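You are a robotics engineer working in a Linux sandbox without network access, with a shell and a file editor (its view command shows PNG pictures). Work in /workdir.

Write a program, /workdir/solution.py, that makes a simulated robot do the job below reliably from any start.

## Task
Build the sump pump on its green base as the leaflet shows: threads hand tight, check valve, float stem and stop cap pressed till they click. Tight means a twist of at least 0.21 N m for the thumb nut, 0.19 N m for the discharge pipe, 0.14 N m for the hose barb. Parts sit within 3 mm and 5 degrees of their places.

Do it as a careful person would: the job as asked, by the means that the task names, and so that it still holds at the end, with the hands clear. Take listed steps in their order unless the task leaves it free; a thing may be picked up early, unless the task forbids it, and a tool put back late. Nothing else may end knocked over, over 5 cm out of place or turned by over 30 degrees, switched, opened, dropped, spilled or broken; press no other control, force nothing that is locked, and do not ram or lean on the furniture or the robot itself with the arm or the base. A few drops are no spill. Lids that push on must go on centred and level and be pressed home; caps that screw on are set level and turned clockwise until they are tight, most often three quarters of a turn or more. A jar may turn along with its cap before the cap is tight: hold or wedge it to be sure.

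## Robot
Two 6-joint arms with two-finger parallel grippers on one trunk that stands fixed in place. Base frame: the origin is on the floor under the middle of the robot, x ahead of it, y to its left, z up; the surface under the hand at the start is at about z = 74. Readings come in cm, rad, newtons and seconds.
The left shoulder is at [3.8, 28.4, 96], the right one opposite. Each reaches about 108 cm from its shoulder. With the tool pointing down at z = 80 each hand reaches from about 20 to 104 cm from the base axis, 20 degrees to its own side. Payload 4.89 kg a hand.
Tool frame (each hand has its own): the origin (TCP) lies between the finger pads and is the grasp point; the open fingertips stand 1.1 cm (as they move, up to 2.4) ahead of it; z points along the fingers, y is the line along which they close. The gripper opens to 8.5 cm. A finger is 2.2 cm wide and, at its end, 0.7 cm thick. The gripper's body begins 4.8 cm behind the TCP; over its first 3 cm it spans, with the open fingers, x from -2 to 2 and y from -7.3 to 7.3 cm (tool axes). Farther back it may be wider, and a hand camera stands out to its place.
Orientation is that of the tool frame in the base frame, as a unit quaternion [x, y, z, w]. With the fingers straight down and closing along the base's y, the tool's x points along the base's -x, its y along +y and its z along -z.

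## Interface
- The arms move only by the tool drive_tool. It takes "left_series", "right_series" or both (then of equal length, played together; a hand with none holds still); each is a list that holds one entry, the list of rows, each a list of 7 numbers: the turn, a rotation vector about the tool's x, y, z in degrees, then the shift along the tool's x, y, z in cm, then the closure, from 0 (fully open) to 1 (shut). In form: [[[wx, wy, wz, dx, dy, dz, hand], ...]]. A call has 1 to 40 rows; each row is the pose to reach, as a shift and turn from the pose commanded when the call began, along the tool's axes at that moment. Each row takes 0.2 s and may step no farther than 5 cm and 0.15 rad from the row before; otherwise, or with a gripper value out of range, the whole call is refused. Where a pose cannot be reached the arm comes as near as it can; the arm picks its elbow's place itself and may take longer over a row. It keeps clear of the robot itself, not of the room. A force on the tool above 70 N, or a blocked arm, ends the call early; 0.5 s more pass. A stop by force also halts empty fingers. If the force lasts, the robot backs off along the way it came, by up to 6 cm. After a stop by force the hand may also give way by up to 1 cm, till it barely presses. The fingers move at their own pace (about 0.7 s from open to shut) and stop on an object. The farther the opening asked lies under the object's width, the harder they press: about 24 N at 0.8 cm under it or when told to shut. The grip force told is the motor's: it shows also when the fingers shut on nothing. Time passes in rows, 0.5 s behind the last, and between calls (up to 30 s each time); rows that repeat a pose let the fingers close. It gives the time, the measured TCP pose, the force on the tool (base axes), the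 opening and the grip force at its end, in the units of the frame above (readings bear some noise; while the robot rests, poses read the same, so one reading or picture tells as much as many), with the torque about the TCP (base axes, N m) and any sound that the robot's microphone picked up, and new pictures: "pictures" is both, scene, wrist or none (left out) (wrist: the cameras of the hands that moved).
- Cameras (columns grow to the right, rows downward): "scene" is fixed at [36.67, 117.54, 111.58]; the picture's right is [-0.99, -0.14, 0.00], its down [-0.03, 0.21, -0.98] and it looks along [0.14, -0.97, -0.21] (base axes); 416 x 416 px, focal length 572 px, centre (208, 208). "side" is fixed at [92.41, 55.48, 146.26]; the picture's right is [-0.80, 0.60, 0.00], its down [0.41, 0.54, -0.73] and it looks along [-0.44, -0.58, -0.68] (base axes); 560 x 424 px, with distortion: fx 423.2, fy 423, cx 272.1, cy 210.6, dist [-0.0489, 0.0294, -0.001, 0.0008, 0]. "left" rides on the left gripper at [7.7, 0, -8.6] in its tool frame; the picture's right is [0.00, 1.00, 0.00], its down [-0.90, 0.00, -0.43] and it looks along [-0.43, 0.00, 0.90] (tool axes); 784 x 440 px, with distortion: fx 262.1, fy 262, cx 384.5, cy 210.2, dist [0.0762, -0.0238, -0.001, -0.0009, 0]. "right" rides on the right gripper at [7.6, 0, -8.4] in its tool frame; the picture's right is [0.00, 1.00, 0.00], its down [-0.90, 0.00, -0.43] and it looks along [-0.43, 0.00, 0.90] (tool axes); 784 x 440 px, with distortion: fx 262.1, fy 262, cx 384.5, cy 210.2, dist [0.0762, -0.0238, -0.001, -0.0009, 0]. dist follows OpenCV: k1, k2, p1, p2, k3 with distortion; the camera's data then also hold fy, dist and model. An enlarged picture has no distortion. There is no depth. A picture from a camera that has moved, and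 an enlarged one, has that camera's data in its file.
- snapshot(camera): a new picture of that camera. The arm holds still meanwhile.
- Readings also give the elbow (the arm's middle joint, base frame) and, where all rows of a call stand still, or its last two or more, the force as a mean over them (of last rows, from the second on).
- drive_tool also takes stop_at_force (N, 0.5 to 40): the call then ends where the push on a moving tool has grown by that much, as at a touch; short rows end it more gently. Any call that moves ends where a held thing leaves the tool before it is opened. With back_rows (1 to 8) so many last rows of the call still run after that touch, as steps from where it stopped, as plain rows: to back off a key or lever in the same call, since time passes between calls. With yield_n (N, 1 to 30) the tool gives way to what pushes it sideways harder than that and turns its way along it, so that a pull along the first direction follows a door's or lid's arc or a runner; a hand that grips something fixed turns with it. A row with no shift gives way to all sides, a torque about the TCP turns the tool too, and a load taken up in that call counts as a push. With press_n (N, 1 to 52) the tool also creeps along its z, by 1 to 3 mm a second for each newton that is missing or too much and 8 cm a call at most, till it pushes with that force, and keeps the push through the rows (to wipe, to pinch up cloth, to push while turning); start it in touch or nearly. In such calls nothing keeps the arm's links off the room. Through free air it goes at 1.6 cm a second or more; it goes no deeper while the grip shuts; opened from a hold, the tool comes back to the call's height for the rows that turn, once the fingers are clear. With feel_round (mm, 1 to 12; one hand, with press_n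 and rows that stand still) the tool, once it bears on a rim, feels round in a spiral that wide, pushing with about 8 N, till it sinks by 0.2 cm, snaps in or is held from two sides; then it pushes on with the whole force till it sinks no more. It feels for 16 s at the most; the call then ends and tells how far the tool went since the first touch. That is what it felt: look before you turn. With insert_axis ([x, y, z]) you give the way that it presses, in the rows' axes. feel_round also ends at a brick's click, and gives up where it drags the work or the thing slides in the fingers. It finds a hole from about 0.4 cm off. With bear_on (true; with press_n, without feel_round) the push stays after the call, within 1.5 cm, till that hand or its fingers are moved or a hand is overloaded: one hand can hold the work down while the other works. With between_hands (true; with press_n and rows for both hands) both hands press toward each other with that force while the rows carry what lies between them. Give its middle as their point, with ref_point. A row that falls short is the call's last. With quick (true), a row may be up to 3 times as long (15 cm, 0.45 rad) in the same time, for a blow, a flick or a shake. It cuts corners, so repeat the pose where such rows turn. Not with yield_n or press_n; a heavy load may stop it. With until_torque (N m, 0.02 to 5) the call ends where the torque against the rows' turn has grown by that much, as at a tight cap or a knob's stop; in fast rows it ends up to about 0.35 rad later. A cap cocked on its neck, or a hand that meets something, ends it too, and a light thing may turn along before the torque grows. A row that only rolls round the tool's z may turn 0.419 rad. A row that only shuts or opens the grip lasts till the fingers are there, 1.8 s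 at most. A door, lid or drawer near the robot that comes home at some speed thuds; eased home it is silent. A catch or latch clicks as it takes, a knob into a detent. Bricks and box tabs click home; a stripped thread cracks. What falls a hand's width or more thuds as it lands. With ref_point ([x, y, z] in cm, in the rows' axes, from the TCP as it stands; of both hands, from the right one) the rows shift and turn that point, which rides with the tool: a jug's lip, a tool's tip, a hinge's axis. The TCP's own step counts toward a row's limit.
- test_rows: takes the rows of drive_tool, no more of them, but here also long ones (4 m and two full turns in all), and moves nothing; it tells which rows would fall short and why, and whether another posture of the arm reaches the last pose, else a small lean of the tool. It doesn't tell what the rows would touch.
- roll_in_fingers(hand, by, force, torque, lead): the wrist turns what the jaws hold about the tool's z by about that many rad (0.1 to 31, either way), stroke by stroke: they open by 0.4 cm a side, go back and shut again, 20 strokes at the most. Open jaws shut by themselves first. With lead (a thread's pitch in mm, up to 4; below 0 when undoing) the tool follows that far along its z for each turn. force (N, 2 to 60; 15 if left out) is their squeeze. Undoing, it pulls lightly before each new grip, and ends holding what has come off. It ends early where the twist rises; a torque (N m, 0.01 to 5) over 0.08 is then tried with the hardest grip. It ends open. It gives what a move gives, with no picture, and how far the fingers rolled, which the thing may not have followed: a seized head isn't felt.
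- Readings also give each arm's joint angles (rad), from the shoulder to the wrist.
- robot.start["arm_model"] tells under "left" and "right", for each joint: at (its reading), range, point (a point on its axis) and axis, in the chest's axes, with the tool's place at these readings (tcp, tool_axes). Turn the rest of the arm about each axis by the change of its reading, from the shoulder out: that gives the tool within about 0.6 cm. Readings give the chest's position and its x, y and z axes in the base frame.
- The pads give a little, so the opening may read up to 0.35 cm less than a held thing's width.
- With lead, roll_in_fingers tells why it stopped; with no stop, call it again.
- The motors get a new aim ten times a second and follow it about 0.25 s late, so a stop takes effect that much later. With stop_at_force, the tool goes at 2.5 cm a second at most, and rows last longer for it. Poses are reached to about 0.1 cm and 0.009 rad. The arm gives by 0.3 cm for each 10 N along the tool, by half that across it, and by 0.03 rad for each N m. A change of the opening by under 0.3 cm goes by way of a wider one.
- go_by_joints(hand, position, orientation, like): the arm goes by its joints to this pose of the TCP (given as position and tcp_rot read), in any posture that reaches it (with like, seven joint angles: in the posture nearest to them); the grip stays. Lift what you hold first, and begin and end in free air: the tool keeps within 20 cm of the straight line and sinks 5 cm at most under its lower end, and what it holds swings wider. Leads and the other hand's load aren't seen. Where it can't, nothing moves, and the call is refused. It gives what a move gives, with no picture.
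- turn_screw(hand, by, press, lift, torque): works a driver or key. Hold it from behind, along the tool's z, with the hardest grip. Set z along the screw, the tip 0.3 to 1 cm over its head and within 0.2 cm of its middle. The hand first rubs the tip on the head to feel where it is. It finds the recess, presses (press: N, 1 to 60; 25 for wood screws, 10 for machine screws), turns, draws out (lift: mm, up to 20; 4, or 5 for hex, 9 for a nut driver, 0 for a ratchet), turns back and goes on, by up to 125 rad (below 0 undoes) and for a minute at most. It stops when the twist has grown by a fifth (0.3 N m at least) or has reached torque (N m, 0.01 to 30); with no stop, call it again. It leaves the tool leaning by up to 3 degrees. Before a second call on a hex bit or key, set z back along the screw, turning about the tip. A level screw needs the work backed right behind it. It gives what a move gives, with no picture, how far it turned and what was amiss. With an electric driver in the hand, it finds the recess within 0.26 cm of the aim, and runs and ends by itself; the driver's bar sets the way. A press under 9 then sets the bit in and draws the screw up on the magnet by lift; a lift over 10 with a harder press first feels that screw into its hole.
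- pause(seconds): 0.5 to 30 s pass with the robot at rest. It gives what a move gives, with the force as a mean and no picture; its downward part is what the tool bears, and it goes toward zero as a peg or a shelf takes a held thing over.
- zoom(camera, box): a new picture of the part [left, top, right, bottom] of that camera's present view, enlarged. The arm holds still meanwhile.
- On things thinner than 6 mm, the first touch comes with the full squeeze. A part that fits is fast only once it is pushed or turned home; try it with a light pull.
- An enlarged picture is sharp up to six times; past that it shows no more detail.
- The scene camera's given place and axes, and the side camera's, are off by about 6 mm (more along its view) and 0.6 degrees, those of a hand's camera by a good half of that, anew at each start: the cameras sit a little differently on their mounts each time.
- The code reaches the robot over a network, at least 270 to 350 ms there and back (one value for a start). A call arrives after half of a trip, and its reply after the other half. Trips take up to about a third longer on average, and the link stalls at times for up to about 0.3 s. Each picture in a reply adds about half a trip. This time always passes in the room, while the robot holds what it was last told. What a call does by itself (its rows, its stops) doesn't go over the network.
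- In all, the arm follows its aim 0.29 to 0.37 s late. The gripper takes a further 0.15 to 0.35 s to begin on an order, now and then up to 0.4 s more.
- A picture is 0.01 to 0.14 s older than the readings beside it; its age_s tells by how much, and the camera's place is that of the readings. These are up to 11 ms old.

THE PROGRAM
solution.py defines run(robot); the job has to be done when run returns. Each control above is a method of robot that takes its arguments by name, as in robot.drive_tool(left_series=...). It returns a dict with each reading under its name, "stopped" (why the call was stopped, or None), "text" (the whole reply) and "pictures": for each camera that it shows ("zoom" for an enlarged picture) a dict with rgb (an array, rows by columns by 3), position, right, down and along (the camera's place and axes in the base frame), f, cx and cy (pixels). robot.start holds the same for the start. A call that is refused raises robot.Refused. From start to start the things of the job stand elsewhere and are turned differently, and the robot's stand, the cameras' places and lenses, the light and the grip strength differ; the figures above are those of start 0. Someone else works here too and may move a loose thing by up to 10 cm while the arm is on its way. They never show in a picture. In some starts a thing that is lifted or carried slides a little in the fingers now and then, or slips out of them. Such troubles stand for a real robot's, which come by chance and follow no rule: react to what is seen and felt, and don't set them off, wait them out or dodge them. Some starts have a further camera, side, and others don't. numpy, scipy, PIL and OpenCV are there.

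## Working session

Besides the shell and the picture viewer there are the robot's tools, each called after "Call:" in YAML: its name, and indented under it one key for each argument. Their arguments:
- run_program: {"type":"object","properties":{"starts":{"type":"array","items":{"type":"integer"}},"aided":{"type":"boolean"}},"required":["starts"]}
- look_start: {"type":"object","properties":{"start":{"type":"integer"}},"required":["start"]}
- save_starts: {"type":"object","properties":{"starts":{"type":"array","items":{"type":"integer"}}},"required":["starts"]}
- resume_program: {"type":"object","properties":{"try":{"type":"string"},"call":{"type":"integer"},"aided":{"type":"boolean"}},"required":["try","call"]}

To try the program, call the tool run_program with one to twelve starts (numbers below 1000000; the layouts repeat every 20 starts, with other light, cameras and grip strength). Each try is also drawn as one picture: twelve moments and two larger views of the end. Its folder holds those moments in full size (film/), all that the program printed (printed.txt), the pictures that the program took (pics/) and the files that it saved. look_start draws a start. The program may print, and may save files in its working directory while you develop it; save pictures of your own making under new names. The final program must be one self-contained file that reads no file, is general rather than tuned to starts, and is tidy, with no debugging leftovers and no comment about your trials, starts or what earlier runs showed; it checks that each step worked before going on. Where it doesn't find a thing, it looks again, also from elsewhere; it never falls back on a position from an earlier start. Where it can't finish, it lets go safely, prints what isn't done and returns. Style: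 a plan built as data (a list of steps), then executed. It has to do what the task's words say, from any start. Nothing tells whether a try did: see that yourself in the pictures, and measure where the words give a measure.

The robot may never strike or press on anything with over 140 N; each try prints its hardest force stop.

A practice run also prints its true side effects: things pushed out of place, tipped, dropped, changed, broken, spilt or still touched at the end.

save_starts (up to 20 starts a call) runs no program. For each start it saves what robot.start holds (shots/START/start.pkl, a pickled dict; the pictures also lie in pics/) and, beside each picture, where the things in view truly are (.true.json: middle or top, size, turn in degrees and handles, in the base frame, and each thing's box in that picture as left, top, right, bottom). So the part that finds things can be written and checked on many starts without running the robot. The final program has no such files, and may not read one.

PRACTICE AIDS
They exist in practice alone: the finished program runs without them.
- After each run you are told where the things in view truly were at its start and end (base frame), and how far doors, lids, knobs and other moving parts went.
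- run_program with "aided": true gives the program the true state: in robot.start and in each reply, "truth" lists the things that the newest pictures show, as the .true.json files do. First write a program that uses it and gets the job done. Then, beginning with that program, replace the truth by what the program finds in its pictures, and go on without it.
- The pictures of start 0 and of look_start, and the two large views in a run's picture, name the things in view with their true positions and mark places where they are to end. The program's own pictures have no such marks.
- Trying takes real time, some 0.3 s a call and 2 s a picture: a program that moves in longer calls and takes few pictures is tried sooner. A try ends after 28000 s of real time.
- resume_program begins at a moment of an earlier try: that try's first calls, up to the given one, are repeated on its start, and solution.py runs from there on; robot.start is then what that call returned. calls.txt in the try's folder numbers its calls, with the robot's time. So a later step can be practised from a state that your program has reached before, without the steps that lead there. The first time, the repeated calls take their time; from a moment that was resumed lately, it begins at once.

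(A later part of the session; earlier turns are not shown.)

```bash
cd /workdir; sed -n 260,490p src/g_job.py; cat dev/build.py dev/debug.py dev/log.py dev/common.py dev/show.py
```

```text
        view = self.close_look(Thing(kind, seat))
        self.arm.aim = self.arm.tool
        blockers = self.site.around(seat.t, 8)
        pose = slide([view], kind, blockers, Freedom(seat, (0, 0, 1.5, 0, 0, 0)))
        pose = refine([view], kind, blockers, Freedom(pose, (0.05, 0.05, 0.3, 0.01, 0.01, 0)))
        note("inspect", agreement([view], kind, seat, blockers), agreement([view], kind, pose, blockers), pose.t - seat.t, np.degrees(pose.tilt))
        note_fit(view, kind, pose, blockers)
        self.site.built.append(Thing(kind, seat))

    # -- Making it fast -----------------------------------------------------------------------

    def press(self, step, seat):
        """Presses the part till it clicks: in the grip, and failing that from above with the shut fingertips."""
        arm, kind = self.arm, step.kind
        if not arm.clicked:
            arm.bear_down(20, 8)
            note("pressed", arm.carried.pose.t - seat.t)
        self.let_go(kind)
        for force in (28, 45):
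            if not arm.clicked:
                top = pointing_down(seat(UP * (kind.height + tip_lead(0))), arm.aim.yaw)
                arm.set_gap(0)
                arm.settle(top.shifted(UP * 1.8))
                arm.move(top, step=0.25, stop_at_force=6)
                arm.bear_down(force, 8)
                note("pushed", arm.tool.t - top.t)
                arm.opening = kind.width + LOOSE
                arm.go(arm.aim.shifted(UP * 3.5), step=1)

    def regrip(self, kind, roll, centre):
        """Lets go of a part that sits fast, and grips it anew with the last joint at that turn."""
        arm = self.arm
        arm.set_gap(kind.width + LOOSE)
        arm.spin(roll - arm.roll(arm.aim), centre - arm.aim.t, then=kind.width - SQUEEZE)
        if arm.get("finger_force") < 15:
            arm.set_gap(arm.opening)
        if not -0.45 < arm.gap - kind.width < 0.3:
            raise Trouble(f"the fingers lost the {kind.name}")

    def wind(self, step, centre, height, angle):
        """Turns the part by strokes of the wrist, that far at most. Returns whether it became tight.

        Once the thread bears, the strokes are short and slow, and the twist is read after each.
        """
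        arm, twists = self.arm, []
        low, high = self.site.sweep(arm, step, arm.roll(arm.aim))
        roll = low
        while angle > 0.3:
            if roll - low < 0.4:
                self.regrip(step.kind, high, centre + height * UP)
                roll = high
            stroke = np.clip(1.6 * step.torque - twists[-1], 0.12, 0.35) if twists else min(roll - low, angle)
            sink = step.pitch * stroke / (2 * np.pi)
            if twists:
                stopped = arm.spin(-stroke, -sink * UP, 0.1)
            else:
                stopped = arm.spin(-stroke, -(sink + 0.05) * UP, until_torque=0.11)
            twists.append(arm.get("moment")[2])
            note("stroke", roll - arm.roll(arm.aim), "twist", twists[-1], "height", height)
            if any(np.mean(twists[-n:]) > step.torque + 0.055 / np.sqrt(n) for n in range(1, len(twists) + 1)):
                return True
            if not stopped and max(twists[-3:]) < 0.08 and len(twists) != 2:
                twists = []
            done, roll = roll - arm.roll(arm.aim), arm.roll(arm.aim)
            angle -= max(done, 0.3)
            height = max(height - sink * done / stroke, 0)
            centre = centre + 0.006 * np.array(arm.get("contact_force")) * (1, 1, 0)
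        return False

    def screw(self, step, seat):
        """Starts the thread with a quarter turn in the grip that brought the part, then winds it down."""
        arm = self.arm
        foot, arm.load = arm.carried.pose.t, None
        arm.move(arm.aim.turned(-np.pi / 2 * UP, foot).shifted(-0.12 * UP), until_torque=step.torque)
        angle = 2 * np.pi * (step.turns - 0.25 if step.turns else step.catch / step.pitch + 3)
        tight = self.wind(step, (seat * grip(step.kind)).t, step.catch - 0.25 * step.pitch, angle)
        note("tight", tight)
        self.let_go(step.kind)
        if not (tight or step.turns):
            raise Trouble(f"the {step.kind.name} does not get tight")

    def reach_for(self, step, roll):
        """Brings the open fingers round a part that sits in its place."""
        kind, tool = step.kind, self.site.holding(self.arm, step, roll)
        self.arm.opening = kind.width + SPREAD
        self.travel(tool)
        self.arm.go(tool.shifted(UP * (kind.height - kind.tips + 1)), step=2)
        self.descend(tool)

    def steady(self, kind):
        """Has the right hand hold a built part from the side, where there is room, and leaves the left one at work."""
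        self.employ(self.arms[1])
        arm, part = self.arm, next(t for t in self.site.built if t.kind is kind)
        tool = self.site.side_grip(arm, part)
        if tool:
            back = tool.nudged([0, 0, -5, 0, 0, 0])
            arm.opening = kind.width + SPREAD
            self.travel(back)
            arm.go(back.shifted(UP * 6), step=2)
            if arm.move(back, tool, step=0.5, stop_at_force=6):
                self.site.failed.append(tool)
                raise Trouble(f"the fingers met something on their way to the {kind.name}")
            arm.settle(tool)
            arm.set_gap(kind.width - SQUEEZE)
            self.holder = Thing(hand(arm.gap, camera=True), arm.tool)
            self.site.fixtures.append(self.holder)
            self.arm = self.other

    def unhand(self):
        """Takes the right hand off the part that it held."""
        if self.holder:
            self.site.fixtures.remove(self.holder)
            self.holder = None
            self.park()
            self.arm = self.arms[1]
            self.arm.set_gap(self.arm.gap + SPREAD)
            self.arm.go(self.arm.aim.nudged([0, 0, -5, 0, 0, 0]), step=1)

    def tighten(self, step):
        if step.onto:
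            self.steady(step.onto)
        self.reach_for(step, self.site.sweep(self.arm, step, 0)[1])
        tight = self.wind(step, self.site.holding(self.arm, step, 0).t, 0.05, 6 * np.pi)
        note("tight", tight)
        self.let_go(step.kind)
        self.unhand()
        return tight

    def face(self, step):
        """Turns the motor in its place till its label faces the way that the leaflet shows."""
        arm, motor = self.arm, Thing(step.kind, self.site.place_of(step))
        views = [self.look_from(motor.pose(4 * UP), 0, 0.35, 14, 13)]
        more = self.looks_round(motor.pose(4 * UP), 14, 13)
        while (bearing := label_bearing(views, motor, [self.site.base])) is None:
            views.append(next(more, None))
            if views[-1] is None:
                raise Trouble("the label of the motor is not to be seen")
        if abs(bearing) < np.radians(2.5):
            return True
        self.reach_for(step, bearing / 2)
        arm.set_gap(step.kind.width - SQUEEZE)
        arm.spin(-bearing, 0 * UP, 0.25, until_torque=0.2)
        self.let_go(step.kind)
        return False

    # -- Steps --------------------------------------------------------------------------------

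    def fit(self, step):
        """Brings a part into its place and makes it fast. Returns False if it only got as far as a detour."""
        site, place = self.site, self.site.place_of(step).t
        part = min((p for p in site.loose if p.kind is step.kind), key=lambda p: np.linalg.norm(p.pose.t - place))
        off = part.pose.t - place
        entered = np.linalg.norm(off[:2]) < 0.4 and off[2] < step.entry - step.at[2] - 0.3 and part.pose.tilt < 0.1
        if entered and step.how == "set" and off[2] < 0.25:
            site.loose.remove(part)
            site.built.append(part)
            return True
        arm, hold, goal, seat = site.choose([self.arm, self.other], step, part)
        self.employ(arm)
        if entered:
            part.pose = Pose(part.pose.t, seat.R)
        self.take(part, hold)
        if goal is not step:
            self.put_down(seat)
            return False
        seat = seat if entered else self.bring(step, seat)
        self.lower(step, seat)
        if step.how == "screw":
            self.screw(step, seat)
        elif step.how == "click":
            self.press(step, seat)
        else:
            self.let_go(step.kind)
        self.inspect(step, seat)
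        return True

    def come_clear(self):
        """Puts back what the hand still carries, and takes the hands off the work."""
        arm = self.arm
        if arm.load:
            self.put_down(self.origin)
        else:
            arm.set_gap(min(arm.gap + LOOSE, OPEN))
            arm.go(self.lifted(arm.aim), step=2)
        self.unhand()

    def perform(self, step):
        """Tries a step till it is done. Returns whether it is."""
        action, troubled = {"face": self.face, "tighten": self.tighten}.get(step.how, self.fit), False
        for _ in range(TRIES):
            try:
                if troubled:
                    self.come_clear()
                self.find_strays()
                troubled = False
                if action(step):
                    return True
            except Trouble as trouble:
                print(f"Trouble with the {step.kind.name}: {trouble}")
                troubled = True
        return False

    def withdraw(self):
        """Leaves the work with both hands empty and clear."""
        try:
            if self.site and (self.arm.load or self.arm.get("finger_force") > 5 or self.other.get("finger_force") > 5):
                self.come_clear()
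            self.employ(self.other)
            self.park()
        except Trouble as trouble:
            print(f"The hands could not be parked: {trouble}")


def run(robot):
    job, left = Job(robot), list(PLAN)
    try:
        job.survey()
        for step in PLAN:
            if job.perform(step):
                left.remove(step)
            elif step.entry:
                break
    except (Trouble, robot.Refused) as trouble:
        print(f"Stopped: {trouble}")
    job.withdraw()
    print("Not done: " + ", ".join(f"{step.how} the {step.kind.name}" for step in left) if left else "The pump is built.")
"""build.py [steps=a-b,c] [from=RUNDIR:step] [exp=file] | final"""
import sys,glob,pickle,zlib,base64,re
a=dict(x.split('=') if '=' in x else (x,1) for x in sys.argv[1:])
src=''.join(open(f).read() for f in sorted(glob.glob('/workdir/src/*.py')))
if 'final' in a:
    src=re.sub(r'(?m)^ *note(_view|_fit)?\(.*\n','',src).rstrip()+'\n'
else:
    st=''; first=0
    if 'from' in a:
        r,k=a['from'].split(':'); s=pickle.load(open(f'/workdir/runs/{r}/states.pkl','rb'))[int(k)]; first=int(k)
        st=base64.b64encode(zlib.compress(pickle.dumps(s))).decode(); print('resume',r,'at call',s['n'])
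    steps=[]
    for p in a.get('steps',f'{first}-19').split(','):
        if p: q=[int(x) for x in p.split('-')]; steps+=list(range(q[0],q[-1]+1))
    src+=f"STATE = {st!r}\nSTEPS = {steps}\n"+open('/workdir/dev/debug.py').read()
    if 'exp' in a: src+=open(a['exp']).read()
open('/workdir/solution.py','w').write(src); compile(src,'s','exec')
import pickle, time, base64, zlib, traceback, sys
np.set_printoptions(precision=2, suppress=True, linewidth=200)
DBG = dict(n=0, views=[], fits=[], t0=time.time(), step=-1)
def note(*a):
    print("   ", *[tuple(round(float(v), 2) for v in x) if isinstance(x, tuple) else round(x, 2) if isinstance(x, float) else x for x in a])
def note_view(arm, view):
    view.id = len(DBG['views'])
    DBG['views'].append(dict(side=arm.side, call=DBG['n'], step=DBG['step'], told=(view.told.t, view.told.R), mount=arm.mount.copy(), K=view.K, gap=arm.gap, wood=view.wood, truth=DBG.get('truth'),
                             eye=(arm.eye.t, arm.eye.R), png=cv2.imencode('.jpg', view.rgb, [cv2.IMWRITE_JPEG_QUALITY, 93, cv2.IMWRITE_JPEG_SAMPLING_FACTOR, cv2.IMWRITE_JPEG_SAMPLING_FACTOR_444])[1].tobytes(), load=arm.load and (arm.load.kind.name, arm.load.pose.t, arm.load.pose.R)))
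def note_fit(view, kind, pose, blockers=()):
    DBG['fits'].append((view.id, kind.name, (pose.t.copy(), pose.R.copy()), [(b.kind.name, b.pose.t.copy(), b.pose.R.copy()) for b in blockers]))
class Spy:
    def __init__(self, robot):
        self._r, self.start, self.Refused = robot, robot.start, robot.Refused
    def __getattr__(self, name):
        f = getattr(self._r, name)
        def call(**k):
            t = time.time(); r = f(**k); DBG['n'] += 1; DBG['truth'] = r.get('truth')
            side = 'left' if 'left_series' in k or k.get('hand') == 'left' else 'right'
            o = {a: round(b, 3) if isinstance(b, float) else b for a, b in k.items() if 'series' not in a and a not in ('box',)}
            rows = len(k[side + '_series'][0]) if side + '_series' in k else ''
            if name == 'zoom':
                print(f"[{DBG['n']}] zoom v{len(DBG['views'])} ({time.time() - t:.1f}s)")
            else:
                lines = [l for l in r['text'].split('\n') if l.strip() and not l.startswith(('left', 'right', 'chest', 'time_s', 'stopped'))]
                print(f"[{DBG['n']}] t={r.get('time_s')} {name[:5]} {side[0]} {rows} {o or ''} p={r.get(side + '_position')} F={r.get(side + '_mean force') or r.get(side + '_contact_force')} M={r.get(side + '_moment')} gap={r.get(side + '_finger_gap')}/{r.get(side + '_finger_force')} {'STOP ' + str(r['stopped']).replace('the force on the tool changed by as much as was asked', 'force').replace('the commanded pose now lies on the row', 'ROW').replace('s line, as far along as the tool got', '') if r['stopped'] else ''} {lines or ''} ({time.time() - t:.1f}s)")
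            return r
        return call
def kind_named(name):
    return next(k for k in [BASE, BLOCK, LEAFLET] + [s.kind for s in PLAN] if k.name == name)
def freeze(job):
    P = lambda p: (p.t, p.R); T = lambda t: t and (t.kind.name, P(t.pose))
    arms = [{**{k: v for k, v in a.__dict__.items() if k in ('side', 'sign', 'shoulder', 'inset', 'links', 'wrist', 'opening', 'clicked', 'mount', 'wood', 'gap', 'bias')},
             'lens': {k: (v.shape if k == 'rgb' else v) for k, v in a.lens.items()}, 'frame': P(a.frame), 'eye': P(a.eye), 'tool': P(a.tool), 'aim': P(a.aim), 'load': T(a.load)} for a in job.arms]
    return dict(n=DBG['n'], arms=arms, arm=job.arms.index(job.arm), bench=job.bench, base=T(job.site.base), loose=[T(t) for t in job.site.loose], built=[T(t) for t in job.site.built], fixtures=[T(t) for t in job.site.fixtures[:2]])
def thaw(robot, st):
    T = lambda t: t and Thing(kind_named(t[0]), Pose(*t[1]))
    job = Job.__new__(Job); job.arms = []
    for d in st['arms']:
        a = Arm.__new__(Arm); a.__dict__.update(d); a.robot = robot
        a.lens = {**d['lens'], 'rgb': np.zeros(d['lens']['rgb'], np.uint8)}
        a.frame, a.eye, a.tool, a.load = Pose(*d['frame']), Pose(*d['eye']), Pose(*d['tool']), T(d['load'])
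        a.aim = Pose(*d.get('aim', d['tool'])); a.clicked = False
        if robot and robot.start.get(a.side + '_position'): a.read(robot.start)
        job.arms.append(a)
    job.site = site = Site(T(st['base'])); job.bench, site.loose, site.built = st['bench'], [T(t) for t in st['loose']], [T(t) for t in st['built']]
    site.fixtures = [T(t) for t in st.get('fixtures', [])]; job.origin = job.holder = None
    job.arm = job.arms[st.get('arm', 0)]
    DBG['n'] = st['n']
    return job
def before(job, robot):
    pass
def after(job, robot):
    if len(STEPS) and STEPS[-1] == len(PLAN) - 1: job.withdraw()
def run(robot):
    robot = Spy(robot); states = {}; job = None
    try:
        if STATE:
            job = thaw(robot, pickle.loads(zlib.decompress(base64.b64decode(STATE))))
        else:
            job = Job(robot); job.survey()
        before(job, robot)
        for k in STEPS:
            states[k] = freeze(job); DBG['step'] = k
            print(f"== step {k} {PLAN[k].kind.name} after call {DBG['n']}, real {time.time() - DBG['t0']:.0f}")
            if not job.perform(PLAN[k]) and PLAN[k].entry: raise Trouble('step failed')
        states[99] = freeze(job)
        print(f"== end after call {DBG['n']}, real {time.time() - DBG['t0']:.0f}")
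        after(job, robot)
    except Exception:
        print('FAILED', traceback.format_exc()[-600:])
        try:
            states[98] = freeze(job)
            job.arm.picture(job.arm.tool((0, 0, 25)), 99)
            cv2.imwrite('fail_scene.jpg', robot.zoom(camera='scene', box=[60, 80, 360, 380])['pictures']['zoom']['rgb'][..., ::-1])
        except Exception:
            print(traceback.format_exc()[-300:])
    pickle.dump(states, open('states.pkl', 'wb'))
    pickle.dump(dict(states=states, views=DBG['views'], fits=DBG['fits'], extra=DBG.get('extra')), open('dbg.pkl', 'wb'))
"""log.py run from_step to_step [v]: compact log"""
import sys,re,glob
L=open(glob.glob(f'/workdir/runs/{sys.argv[1]}*/printed.txt')[0]).read().split('\n')
a,b=int(sys.argv[2]),int(sys.argv[3]); v=len(sys.argv)>4; k=-1
for l in L:
    m=re.match(r'== step (\d+)',l)
    if m: k=int(m[1])
    if not a<=k<=b or l.startswith('    err') and not (v and sys.argv[4]=='e'): continue
    if l.startswith('['):
        if not v and ('zoom' in l or not re.search(r"STOP|roll|press|heard|torque",l)): continue
        l=re.sub(r"; the commanded pose is now the measured one|stopped in |\((left|right) hand\)|'|, ?(?=-?\d)",lambda m:' ' if m[0].startswith(',') else '',l)
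        l=l.replace('it sank and bears again, or is held from two sides','SANK').replace('the right tool went since the first touch','went').replace('the left tool went since the first touch','went')
    print(re.sub(r' +',' ',l)[:330])
import pickle,glob,sys,time
sys.path.insert(0,'/workdir/dev')
from tr import truth,start
from mont import mont
exec(''.join(open(f).read() for f in sorted(glob.glob('/workdir/src/*.py'))))
exec(open('/workdir/dev/debug.py').read())
KINDS=[s.kind for s in PLAN]
def toview(d,mount=None,gap=8.5,frame=Pose()):
    t,R=d['told']; K=d['K']
    rgb=d['rgb'] if 'rgb' in d else cv2.imdecode(np.frombuffer(d['png'],np.uint8),1)
    v=View(dict(right=R[:,0],down=R[:,1],along=R[:,2],position=t,f=K[0,0],fy=K[1,1],cx=K[0,2],cy=K[1,2],rgb=rgb),frame,d.get('mount',np.zeros(6)) if mount is None else mount)
    v.blockers=[Thing(hand(d.get('gap',gap)),v.told*Pose(*d['eye']).inv())]
    v.side=d['side']; v.id=0; v.wood=d.get('wood',v.wood)
    return v
def draw(view,kind,pose,blockers=(),im=None,col=(255,0,255)):
    im=np.ascontiguousarray(view.rgb[...,::-1]) if im is None else im
    t=Trace(view,kind,pose,blockers,0.1)
    for u in t.uv: cv2.circle(im,tuple(np.rint(u*8).astype(int)),6,col,-1,cv2.LINE_AA,3)
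    return im
def dbg(run): return pickle.load(open(glob.glob(f'/workdir/runs/{run}*/dbg.pkl')[0],'rb'))
"""show.py run ids(comma or a-b) [cols] [scale] [raw]"""
exec(open('/workdir/dev/common.py').read())
D=dbg(sys.argv[1]); ids=[]
for p in sys.argv[2].split(','):
    a=[int(x) for x in p.split('-')]; ids+=list(range(a[0],a[-1]+1))
ims=[]
for i in ids:
    if i>=len(D['views']): continue
    v=toview(D['views'][i]); im=np.ascontiguousarray(v.rgb[...,::-1]); n=0
    for j,name,p,bl in D['fits']:
        if j==i and 'raw' not in sys.argv:
            draw(v,kind_named(name),Pose(*p),[Thing(kind_named(b[0]),Pose(*b[1:])) for b in bl],im,[(255,0,255),(255,255,0),(0,0,255)][n%3]); n+=1
    im=np.ascontiguousarray(im[::-1,::-1][:,100:684]); cv2.putText(im,str(i),(5,25),0,0.8,(0,255,0),2); ims.append(im)
mont(ims,int(sys.argv[3]) if len(sys.argv)>3 else 3,flip=False,scale=float(sys.argv[4]) if len(sys.argv)>4 else 0.8)
```

```bash
cd /workdir; python3 dev/log.py 021_start25 6 7 v | cut -c1-220; echo; python3 dev/log.py 021_start40 7 7 v | cut -c1-220; grep -n "Trouble" runs/021_start25/printed.txt runs/021_start40/printed.txt
```

```text
== step 6 pump motor after call 144, real 625
 choose left 0.31 set (0.0, 0.0, 8.3) 0 take -45.0 leave -15.0 slants 0.0 0.0 slack 27.9 26.0 room 2.5 2.5
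[145] t=342.8 drive l 10 p=[37.14 -13.47 97.53] F=[0.4 -0.4 -0.5] M=[0.0 0.0 0.01] gap=4.51/0.1 (3.8s)
[146] zoom v49 (1.6s)
 look pump motor 0.77 [-0.06 0.09 0. ]
[147] t=345.4 drive l 5 p=[37.13 -13.45 88.61] F=[0.4 -0.7 -0.3] M=[0.0 0.01 0.02] gap=4.51/0.1 (3.1s)
[148] zoom v50 (1.6s)
 look pump motor 0.73 [0.01 0.03 0. ]
[149] t=349.5 drive l 11 {stop_at_force: 5} p=[37.05 -13.4 84.13] F=[-0.6 1.1 0.0] M=[-0.02 -0.01 0.02] gap=4.51/0.0 (4.2s)
[150] t=350.9 drive l 2 {stop_at_force: 5} p=[37.15 -13.43 83.91] F=[-0.1 -0.2 -0.8] M=[0.01 -0.02 0.02] gap=4.51/0.0 (1.7s)
[151] t=352.7 drive l 2 p=[37.14 -13.44 83.91] F=[-0.51 -0.62 0.09] M=[0.12 -0.22 0.02] gap=3.15/21.7 (2.2s)
[152] zoom v51 (1.8s)
 look pump motor 0.46 [0.02 0.03 0. ]
 held [ 0.07 -0.03 -0.04]
[153] t=359.7 drive l 25 p=[57.55 5.45 104.37] F=[-0.9 -0.4 -9.9] M=[0.0 0.0 0.03] gap=3.15/21.6 (9.6s)
[154] zoom v52 (1.5s)
 in hand 0.67 0.76 moved [-0.02 -0.03 -0.06] [ 0.15 -0.24 -0. ]
[155] t=363.0 drive l 8 p=[57.59 5.39 96.15] F=[0.3 -0.2 -9.6] M=[0.0 -0.05 0.01] gap=3.15/21.6 (4.5s)
[156] zoom v53 (1.5s)
 in hand 0.69 0.73 moved [-0.04 -0.01 -0.09] [ 0.08 -0.47 -0. ]
 seat 0.64 387 [-0.04 -0. 0. ]
[157] t=365.7 drive l 4 p=[57.56 5.43 95.14] F=[0.3 0.3 -8.9] M=[-0.03 0.0 -0.03] gap=3.15/21.7 (2.9s)
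[158] t=367.0 drive l 2 p=[57.57 5.43 95.14] F=[0.0 0.2 -9.2] M=[0.02 0.01 0.02] gap=3.15/21.0 (1.8s)
[159] t=368.4 drive l 2 p=[57.51 5.5 95.15] F=[0.4 0.2 -9.9] M=[0.0 0.04 0.0] gap=3.15/22.1 (1.5s)
 over [-0.03 -0.02 2.92]
[160] t=372.6 drive l 14 {stop_at_force: 8} p=[57.48 5.45 92.24] F=[-0.5 -0.2 -7.3] M=[-0.02 -0.05 -0.03] gap=3.15/21.7 STOP row 14 : force; ROW (6.2s)
 lowered [-0.03 -0.01 0.01]
[161] t=374.4 drive l 2 p=[57.49 5.45 92.24] F=[0.01 0.18 -1.58] M=[-0.03 0.03 0.04] gap=4.02/0.0 (3.5s)
[162] t=376.1 drive l 4 p=[57.49 5.45 93.69] F=[-0.2 0.4 0.2] M=[0.01 0.02 0.01] gap=4.02/0.1 (1.7s)
[163] t=377.9 drive l 4 p=[57.4 5.37 97.94] F=[-0.8 0.6 0.3] M=[0.0 0.0 -0.01] gap=4.02/0.0 (2.2s)
[164] zoom v54 (1.7s)
 inspect (0.64, 508.0) (0.76, 510.0) [-0.05 -0.02 0.03] 0.25
== step 7 pump motor after call 164, real 686
[165] t=381.3 drive l 6 p=[52.82 5.58 99.36] F=[0.1 -0.7 -0.2] M=[-0.02 -0.01 0.02] gap=8.48/0.0 (4.9s)
[166] zoom v55 (2.0s)
 label 0.0 -180
[167] t=386.1 drive l 16 p=[58.02 2.07 99.65] F=[0.8 -0.3 1.4] M=[-0.03 -0.03 0.0] gap=8.48/0.2 (6.9s)
[168] zoom v56 (2.2s)
 label 0.0 -150
[169] t=391.4 drive l 19 p=[54.43 6.9 99.74] F=[-0.5 -0.3 -0.2] M=[0.02 -0.01 0.01] gap=8.48/0.0 (6.4s)
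[170] zoom v57 (1.7s)
 label 0.0 -150
[171] t=396.9 drive l 19 p=[60.39 7.52 99.68] F=[-0.2 0.0 -0.2] M=[0.03 0.0 -0.02] gap=8.48/0.0 (6.2s)
[172] zoom v58 (1.7s)
 label -18.7 165
Trouble with the pump motor: the label of the motor is not to be seen
[173] t=398.8 drive l 2 p=[60.39 7.53 99.67] F=[0.25 0.0 0.05] M=[-0.02 0.0 -0.04] gap=8.48/0.1 (1.8s)
[174] t=400.2 drive l 2 p=[60.39 7.53 99.67] F=[-0.06 0.0 -0.05] M=[-0.01 0.01 0.02] gap=8.48/0.0 (1.3s)
[175] t=405.7 drive l 22 p=[52.82 5.53 99.32] F=[-0.2 -0.6 0.5] M=[0.02 -0.03 0.0] gap=8.48/0.1 (8.3s)
[176] zoom v59 (2.4s)
 label 0.0 -180
[177] t=410.5 drive l 16 p=[58.0 2.07 99.68] F=[0.1 0.1 0.9] M=[-0.01 0.0 0.03] gap=8.48/0.1 (7.8s)
[178] zoom v60 (2.9s)
 label 0.0 -150
[179] t=415.9 drive l 19 p=[54.43 6.88 99.73] F=[-0.3 -0.4 -0.4] M=[-0.02 -0.01 0.03] gap=8.48/0.1 (7.2s)
[180] zoom v61 (2.0s)
 label 0.0 -150
[181] t=421.2 drive l 19 p=[60.38 7.53 99.75] F=[0.1 0.7 -0.8] M=[-0.02 0.02 -0.03] gap=8.48/0.0 (5.9s)
[182] zoom v62 (1.6s)
 label 2.41 -157
Trouble with the pump motor: the label of the motor is not to be seen
[183] t=423.3 drive l 2 p=[60.39 7.54 99.75] F=[-0.36 0.27 -0.39] M=[0.0 0.04 -0.01] gap=8.48/0.0 (1.5s)
[184] t=424.7 drive l 2 p=[60.39 7.54 99.75] F=[-0.01 -0.19 -0.17] M=[-0.01 -0.01 0.01] gap=8.48/0.1 (1.1s)
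[185] t=430.1 drive l 22 p=[52.78 5.53 99.32] F=[0.6 -1.4 -0.9] M=[0.0 -0.03 -0.01] gap=8.48/0.0 (5.0s)
[186] zoom v63 (1.5s)
 label 0.0 -180
[187] t=434.8 drive l 16 p=[58.02 2.12 99.66] F=[0.3 -0.1 0.0] M=[-0.01 -0.04 0.01] gap=8.48/0.1 (5.3s)
[188] zoom v64 (1.9s)
 label 0.0 -150
[189] t=440.2 drive l 19 p=[54.48 6.82 99.69] F=[0.3 -0.3 0.4] M=[0.06 -0.01 -0.01] gap=8.48/0.0 (4.5s)
[190] zoom v65 (1.5s)
 label 0.0 -150
[191] t=445.7 drive l 19 p=[60.36 7.6 99.75] F=[-0.1 0.1 -1.2] M=[-0.02 -0.01 0.01] gap=8.48/0.0 (4.5s)
[192] zoom v66 (1.3s)
 label -11.18 -157
Trouble with the pump motor: the label of the motor is not to be seen
[193] t=447.6 drive l 2 p=[60.36 7.6 99.75] F=[0.16 -0.2 -0.01] M=[-0.01 -0.01 -0.01] gap=8.48/0.1 (1.7s)
[194] t=449.0 drive l 2 p=[60.36 7.6 99.75] F=[0.09 -0.02 0.39] M=[0.01 0.0 0.03] gap=8.48/0.0 (1.3s)
[195] t=454.4 drive l 22 p=[52.79 5.58 99.22] F=[0.6 0.3 -0.4] M=[0.01 0.0 0.02] gap=8.48/0.1 (4.4s)
[196] zoom v67 (1.4s)
 label 0.0 -180
[197] t=459.1 drive l 16 p=[58.03 2.17 99.72] F=[0.0 0.0 0.2] M=[0.0 -0.06 0.02] gap=8.48/0.1 (6.1s)
[198] zoom v68 (2.0s)
 label 0.0 -150
[199] t=464.4 drive l 19 p=[54.47 6.87 99.68] F=[-0.2 0.1 0.6] M=[0.0 0.0 -0.02] gap=8.48/0.0 (5.1s)
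[200] zoom v69 (1.8s)
 label 0.0 -150
[201] t=469.8 drive l 19 p=[60.38 7.57 99.72] F=[-0.1 0.4 -0.1] M=[0.02 0.01 -0.04] gap=8.48/0.1 (7.5s)
[202] zoom v70 (1.3s)
 label -6.18 -157
Trouble with the pump motor: the label of the motor is not to be seen
[203] t=471.7 drive l 2 p=[60.39 7.57 99.72] F=[-0.08 -0.01 -0.25] M=[-0.03 0.01 0.02] gap=8.48/0.0 (1.0s)
[204] t=473.0 drive l 2 p=[60.39 7.57 99.72] F=[0.21 0.09 0.25] M=[-0.01 -0.01 0.01] gap=8.48/0.1 (1.3s)
[205] t=478.4 drive l 22 p=[52.77 5.5 99.26] F=[0.3 0.1 1.3] M=[0.01 0.01 0.03] gap=8.48/0.0 (3.3s)
[206] zoom v71 (1.2s)
 label 0.0 -180
[207] t=483.1 drive l 16 p=[58.06 2.07 99.62] F=[0.9 0.2 0.2] M=[0.01 0.0 0.0] gap=8.48/0.1 (2.6s)
[208] zoom v72 (1.3s)
 label 0.0 -150
[209] t=488.5 drive l 19 p=[54.39 6.86 99.73] F=[0.4 -0.3 -0.4] M=[0.0 0.01 0.02] gap=8.48/0.1 (3.1s)
[210] zoom v73 (1.7s)
 label 0.0 -150
[211] t=493.9 drive l 19 p=[60.36 7.57 99.69] F=[0.6 -0.3 0.1] M=[0.0 -0.01 0.01] gap=8.48/0.1 (4.2s)
[212] zoom v74 (1.5s)
 label -14.75 -114
Trouble with the pump motor: the label of the motor is not to be seen
[213] t=495.7 drive l 2 p=[60.37 7.58 99.69] F=[-0.02 0.22 -0.18] M=[-0.02 0.01 -0.01] gap=8.48/0.2 (1.5s)
[214] t=497.1 drive l 2 p=[60.37 7.58 99.69] F=[-0.01 0.07 0.09] M=[0.02 -0.03 0.01] gap=8.48/0.1 (1.1s)
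[215] t=502.5 drive l 22 p=[52.79 5.6 99.29] F=[-0.2 0.4 -0.4] M=[0.03 -0.03 0.01] gap=8.48/0.1 (4.6s)
[216] zoom v75 (1.3s)
 label 0.0 -180
[217] t=507.2 drive l 16 p=[58.01 2.09 99.72] F=[-0.2 0.4 0.9] M=[0.02 0.02 -0.02] gap=8.48/0.1 (5.3s)
[218] zoom v76 (1.4s)
 label 0.0 -150
[219] t=512.6 drive l 19 p=[54.39 6.87 99.75] F=[-0.2 -0.5 0.4] M=[-0.02 0.0 0.01] gap=8.48/0.1 (4.4s)
[220] zoom v77 (1.6s)
 label 0.0 -150
[221] t=518.0 drive l 19 p=[60.38 7.61 99.66] F=[-0.5 -0.8 0.5] M=[0.01 0.01 0.0] gap=8.48/0.0 (6.5s)
[222] zoom v78 (1.9s)
 label -9.95 178
Trouble with the pump motor: the label of the motor is not to be seen
[223] t=520.0 drive l 2 p=[60.39 7.6 99.66] F=[-0.13 0.14 0.14] M=[0.02 0.01 -0.02] gap=8.48/0.1 (1.6s)
[224] t=521.3 drive l 2 p=[60.39 7.6 99.66] F=[0.05 0.12 0.14] M=[0.0 0.0 -0.03] gap=8.48/0.1 (1.4s)
[225] t=526.8 drive l 22 p=[52.78 5.48 99.29] F=[-0.6 0.0 -0.1] M=[0.01 0.02 0.03] gap=8.48/0.2 (5.9s)
[226] zoom v79 (1.6s)
 label 0.0 -180
[227] t=531.6 drive l 16 p=[58.02 2.05 99.69] F=[-0.4 -0.1 -0.4] M=[-0.01 -0.02 0.02] gap=8.48/0.0 (6.0s)
[228] zoom v80 (1.7s)
 label 0.0 -150
[229] t=537.1 drive l 19 p=[54.44 6.89 99.67] F=[0.6 0.0 -0.8] M=[0.0 0.0 0.01] gap=8.48/0.0 (5.9s)
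[230] zoom v81 (2.0s)
 label 0.0 -150
[231] t=542.5 drive l 19 p=[60.42 7.54 99.68] F=[1.4 0.1 -0.2] M=[0.02 0.03 -0.02] gap=8.48/0.0 (6.1s)
[232] zoom v82 (1.8s)
 label -5.73 -157
Trouble with the pump motor: the label of the motor is not to be seen
[233] t=544.5 drive l 2 p=[60.42 7.55 99.68] F=[0.04 0.0 -0.23] M=[0.01 -0.01 0.02] gap=8.48/0.1 (1.9s)
[234] t=546.0 drive l 2 p=[60.42 7.55 99.68] F=[-0.33 0.37 0.07] M=[-0.01 -0.02 -0.03] gap=8.48/0.0 (1.4s)
[235] t=551.4 drive l 22 p=[52.77 5.46 99.34] F=[0.4 1.1 -0.6] M=[0.03 -0.02 0.01] gap=8.48/0.1 (6.5s)
[236] zoom v83 (1.6s)
 label 0.0 -180
[237] t=556.1 drive l 16 p=[58.0 2.12 99.7] F=[0.0 -0.5 0.3] M=[0.02 -0.03 0.04] gap=8.48/0.0 (4.0s)
[238] zoom v84 (1.5s)
 label 0.0 -150
[239] t=561.5 drive l 19 p=[54.45 6.9 99.71] F=[-0.4 -0.3 0.0] M=[-0.04 -0.02 0.02] gap=8.48/0.1 (5.4s)
[240] zoom v85 (2.0s)
 label 0.0 -150
[241] t=566.9 drive l 19 p=[60.33 7.59 99.7] F=[-0.3 -0.4 0.6] M=[0.01 -0.02 -0.05] gap=8.48/0.1 (8.6s)
[242] zoom v86 (2.7s)
 label -18.81 165
Trouble with the pump motor: the label of the motor is not to be seen
[243] t=568.8 drive l 2 p=[60.34 7.59 99.7] F=[-0.09 -0.03 0.1] M=[0.01 -0.03 0.0] gap=8.48/0.1 (2.3s)
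[244] t=570.1 drive l 2 p=[60.34 7.59 99.7] F=[0.3 -0.32 0.03] M=[0.04 0.01 0.0] gap=8.48/0.0 (1.7s)
[245] t=575.5 drive l 22 p=[52.85 5.49 99.3] F=[0.1 -0.4 -0.1] M=[-0.02 0.01 -0.03] gap=8.48/0.1 (6.3s)
[246] zoom v87 (2.0s)
 label 0.0 -180
[247] t=580.2 drive l 16 p=[58.01 2.14 99.67] F=[-0.3 -0.6 -0.4] M=[0.01 0.01 -0.03] gap=8.48/0.0 (5.1s)
[248] zoom v88 (1.8s)
 label 0.0 -150
[249] t=585.5 drive l 19 p=[54.43 6.87 99.7] F=[-0.5 -0.4 -1.1] M=[0.02 -0.01 -0.01] gap=8.48/0.1 (6.3s)
[250] zoom v89 (1.9s)
 label 0.0 -150
[251] t=590.9 drive l 19 p=[60.36 7.58 99.71] F=[-0.4 -0.4 0.7] M=[-0.02 0.03 -0.01] gap=8.48/0.1 (6.3s)
[252] zoom v90 (2.3s)
 label -12.47 -114
Trouble with the pump motor: the label of the motor is not to be seen
[253] t=592.8 drive l 2 p=[60.36 7.58 99.71] F=[0.07 0.04 -0.03] M=[0.02 -0.01 -0.03] gap=8.48/0.0 (2.1s)
[254] t=594.2 drive l 2 p=[60.36 7.58 99.71] F=[0.16 0.16 -0.1] M=[0.04 0.0 0.01] gap=8.48/0.0 (1.7s)
[255] t=599.6 drive l 22 p=[52.85 5.47 99.22] F=[0.4 -0.2 0.5] M=[0.0 0.02 0.02] gap=8.48/0.0 (8.2s)
[256] zoom v91 (2.1s)
 label 0.0 -180
[257] t=604.3 drive l 16 p=[58.02 2.11 99.72] F=[0.3 -0.3 0.6] M=[0.02 0.03 -0.01] gap=8.48/0.2 (5.5s)
[258] zoom v92 (2.0s)
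 label 0.0 -150
[259] t=609.7 drive l 19 p=[54.43 6.85 99.67] F=[0.4 0.4 -0.8] M=[-0.01 0.01 0.01] gap=8.48/0.0 (6.2s)
[260] zoom v93 (2.3s)
 label 0.0 -150
[261] t=615.1 drive l 19 p=[60.43 7.58 99.73] F=[-0.2 -0.2 0.3] M=[-0.02 -0.03 0.02] gap=8.48/0.0 (6.0s)
[262] zoom v94 (1.8s)
 label -10.23 -157
Trouble with the pump motor: the label of the motor is not to be seen

== step 7 pump motor after call 190, real 796
[191] t=429.7 drive l 7 p=[62.6 0.51 99.44] F=[0.7 -0.5 0.2] M=[0.03 0.0 0.01] gap=8.52/0.1 (4.0s)
[192] zoom v63 (1.8s)
 label 1.56 -79
[193] t=434.4 drive l 16 p=[67.78 -2.89 99.79] F=[-0.6 -0.6 0.3] M=[-0.02 0.0 -0.01] gap=8.52/0.1 (4.7s)
[194] zoom v64 (2.1s)
 label 1.56 -79
[195] t=439.6 drive l 19 p=[64.32 1.87 99.81] F=[0.1 0.4 0.1] M=[0.0 -0.02 -0.02] gap=8.52/0.0 (7.0s)
[196] zoom v65 (1.4s)
 label 8.32 -79
[197] t=443.2 drive l 8 p=[67.46 0.55 96.52] F=[-0.7 0.5 0.9] M=[0.04 -0.01 0.02] gap=4.52/0.1 (2.7s)
[198] t=444.6 drive l 2 p=[67.54 0.46 95.71] F=[-0.4 -0.2 0.0] M=[0.02 0.0 -0.01] gap=4.52/0.0 (1.0s)
[199] t=447.1 drive l 8 {stop_at_force: 5} p=[67.46 0.52 92.73] F=[0.3 0.2 1.0] M=[-0.01 0.02 0.03] gap=4.52/0.0 (2.1s)
[200] t=448.4 drive l 2 {stop_at_force: 5} p=[67.44 0.54 92.34] F=[-0.2 0.5 -0.4] M=[0.02 0.0 0.02] gap=4.52/0.0 (0.9s)
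[201] t=450.3 drive l 2 p=[67.43 0.52 92.36] F=[-0.58 -0.38 0.42] M=[0.0 -0.01 -0.02] gap=3.14/39.5 (3.3s)
[202] t=452.7 drive l 7 {until_torque: 0.2} p=[67.39 0.54 92.35] F=[-1.1 0.3 0.2] M=[0.04 0.01 -0.04] gap=3.14/39.9 (10.3s)
[203] t=454.2 drive l 2 p=[67.39 0.54 92.35] F=[-0.04 0.08 -0.16] M=[0.0 -0.01 0.0] gap=4.06/0.0 (2.9s)
[204] t=455.9 drive l 4 p=[67.55 0.4 93.88] F=[-0.2 -0.7 0.1] M=[-0.02 0.02 0.0] gap=4.06/0.0 (1.8s)
[205] t=457.6 drive l 4 p=[67.48 0.39 97.91] F=[-0.5 0.1 0.2] M=[0.0 0.03 -0.01] gap=4.06/0.1 (2.1s)
[206] t=460.4 drive l 6 p=[62.52 0.57 99.25] F=[0.0 0.1 0.1] M=[-0.01 0.0 -0.03] gap=8.51/0.1 (2.6s)
[207] zoom v66 (1.4s)
 label 27.95 1
runs/021_start25/printed.txt:398:Trouble with the pump motor: the label of the motor is not to be seen
runs/021_start25/printed.txt:419:Trouble with the pump motor: the label of the motor is not to be seen
runs/021_start25/printed.txt:440:Trouble with the pump motor: the label of the motor is not to be seen
runs/021_start25/printed.txt:461:Trouble with the pump motor: the label of the motor is not to be seen
runs/021_start25/printed.txt:482:Trouble with the pump motor: the label of the motor is not to be seen
runs/021_start25/printed.txt:503:Trouble with the pump motor: the label of the motor is not to be seen
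runs/021_start25/printed.txt:524:Trouble with the pump motor: the label of the motor is not to be seen
runs/021_start25/printed.txt:545:Trouble with the pump motor: the label of the motor is not to be seen
runs/021_start25/printed.txt:566:Trouble with the pump motor: the label of the motor is not to be seen
runs/021_start25/printed.txt:587:Trouble with the pump motor: the label of the motor is not to be seen
runs/021_start40/printed.txt:105:Trouble with the thrust bush: the thrust bush slipped out of the fingers
runs/021_start40/printed.txt:123:Trouble with the thrust bush: the thrust bush was not where it had been
```

```bash
cd /workdir; for r in 021_start25 021_start40; do echo $r; grep -E "^== |inspect|tight|in hand|choose|seat|felt|pushed|pressed" runs/$r/printed.txt | cut -c1-170 | sed 's/  */ /g' | grep -E "^==|inspect|tight|felt|pushed" ; done
```

```text
021_start25
== step 0 thrust bush after call 32, real 171
 inspect (0.8, 271.0) (0.98, 269.0) [-0.04 0.01 -0.02] 0.42
== step 1 impeller after call 52, real 269
 felt [-0.16 0.07 0.21]
 inspect (0.63, 350.0) (0.84, 356.0) [-0.06 0.03 0.19] 0.26
== step 2 inlet plate after call 72, real 389
 inspect (0.33, 859.0) (0.76, 862.0) [0.04 0.08 0.04] 0.11
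== step 3 intake screen after call 90, real 452
 inspect (0.57, 443.0) (0.85, 430.0) [-0.02 0.06 0.05] 0.1
== step 4 seal plate after call 109, real 523
 inspect (0.74, 541.0) (0.84, 543.0) [-0.01 0.02 0.07] 0.31
== step 5 shaft seal after call 128, real 581
 inspect (0.89, 184.0) (0.83, 139.0) [-0.02 0.01 -0.18] 0.06
== step 6 pump motor after call 144, real 625
 inspect (0.64, 508.0) (0.76, 510.0) [-0.05 -0.02 0.03] 0.25
== step 7 pump motor after call 164, real 686
== step 8 pump yoke after call 262, real 1017
 inspect (0.95, 231.0) (0.97, 230.0) [-0.02 0.01 0.05] 0.57
== step 9 thumb nut after call 280, real 1086
 tight False
 inspect (0.58, 224.0) (0.83, 230.0) [-0.08 -0. 0.19] 0.07
== step 10 thumb nut after call 330, real 1438
 tight True
 inspect (0.67, 226.0) (0.79, 214.0) [ 0.03 -0.02 -0.1 ] 0.19
== step 11 thumb nut after call 372, real 1778
 tight True
== step 12 discharge pipe after call 393, real 1934
 tight True
 inspect (0.36, 416.0) (0.81, 419.0) [-0.04 -0.08 0.12] 0.2
== step 13 check valve after call 444, real 2232
 inspect (0.43, 427.0) (0.92, 427.0) [0.02 0.1 0.05] 0.48
== step 14 hose barb after call 463, real 2328
 tight False
 inspect (0.44, 457.0) (0.79, 460.0) [-0.05 -0.05 0.24] 0.21
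== step 15 hose barb after call 489, real 2532
 tight True
== step 16 float stem after call 513, real 2782
 inspect (0.75, 229.0) (0.91, 231.0) [-0.05 -0.04 0.12] 0.16
== step 17 float spacer after call 530, real 2864
 felt [0.14 0.16 4.4 ]
 inspect (0.91, 257.0) (0.95, 258.0) [-0.02 0. 0.12] 0.15
== step 18 float after call 547, real 2974
 inspect (0.3, 374.0) (0.9, 372.0) [ 0.06 -0.14 0.09] 0.16
== step 19 stop cap after call 566, real 3085
 inspect (0.38, 281.0) (0.87, 281.0) [0.02 0.06 0.12] 0.13
== end after call 586, real 3178
021_start40
== step 0 thrust bush after call 35, real 207
 inspect (0.94, 271.0) (0.97, 270.0) [-0.01 0. -0.04] 0.58
== step 1 impeller after call 76, real 370
 felt [ 0.02 -0.09 0.09]
 inspect (0.42, 351.0) (0.8, 361.0) [-0.08 0.02 0.21] 0.34
== step 2 inlet plate after call 96, real 475
 inspect (0.42, 863.0) (0.76, 871.0) [-0.03 0.07 0.03] 0.09
== step 3 intake screen after call 116, real 534
 inspect (0.52, 474.0) (0.88, 431.0) [-0.03 0.09 0.09] 0.14
== step 4 seal plate after call 134, real 592
 inspect (0.31, 542.0) (0.84, 540.0) [0.05 0.08 0.05] 0.28
== step 5 shaft seal after call 153, real 657
 inspect (0.87, 204.0) (0.98, 202.0) [-0.07 -0.03 0.07] 0.62
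== step 6 pump motor after call 172, real 727
 inspect (0.57, 511.0) (0.77, 513.0) [-0.04 0.06 0.06] 0.12
== step 7 pump motor after call 190, real 796
== step 8 pump yoke after call 207, real 848
 inspect (0.59, 252.0) (0.92, 253.0) [-0.01 -0.06 0.07] 0.58
== step 9 thumb nut after call 226, real 912
 tight False
 inspect (0.49, 225.0) (0.77, 229.0) [-0.1 -0.07 0.13] 0.22
== step 10 thumb nut after call 263, real 1207
 tight True
 inspect (0.58, 221.0) (0.78, 217.0) [ 0.05 -0.02 -0.06] 0.43
== step 11 thumb nut after call 322, real 1696
 tight True
== step 12 discharge pipe after call 346, real 1863
 tight True
 inspect (0.69, 415.0) (0.86, 419.0) [-0.03 -0.02 0.11] 0.15
== step 13 check valve after call 401, real 2176
 inspect (0.72, 429.0) (0.9, 428.0) [-0. 0.02 0.06] 0.18
== step 14 hose barb after call 424, real 2280
 tight False
 inspect (0.44, 451.0) (0.72, 458.0) [-0.04 -0.02 0.24] 1.17
== step 15 hose barb after call 453, real 2492
 tight True
== step 16 float stem after call 475, real 2741
 inspect (0.56, 228.0) (0.92, 228.0) [-0.09 -0.14 0.19] 0.44
== step 17 float spacer after call 492, real 2820
 felt [-0.02 0.07 4.79]
 inspect (0.59, 253.0) (0.97, 260.0) [-0.07 -0.04 0.17] 0.1
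== step 18 float after call 511, real 2969
 inspect (0.93, 374.0) (0.95, 374.0) [-0.02 -0.03 0.04] 0.1
== step 19 stop cap after call 531, real 3073
 inspect (0.44, 282.0) (0.88, 284.0) [0.11 0.08 0.15] 0.16
== end after call 554, real 3171
```

```bash
cd /workdir; python3 dev/show.py 021_start25 55-58 2 1.0 raw; cp /tmp/a.png /tmp/b.png; python3 dev/show.py 021_start40 63-66 2 1.0 raw; ls runs/021_start25 runs/021_start25/film
```

```text
runs/021_start25:
calls.txt
dbg.pkl
film
film.png
pics
printed.txt
solution.py
states.pkl

runs/021_start25/film:
00_0s.png
01_48s.png
02_114s.png
03_163s.png
04_244s.png
05_346s.png
06_435s.png
07_610s.png
08_844s.png
09_1103s.png
10_1224s.png
11_1413s.png
```

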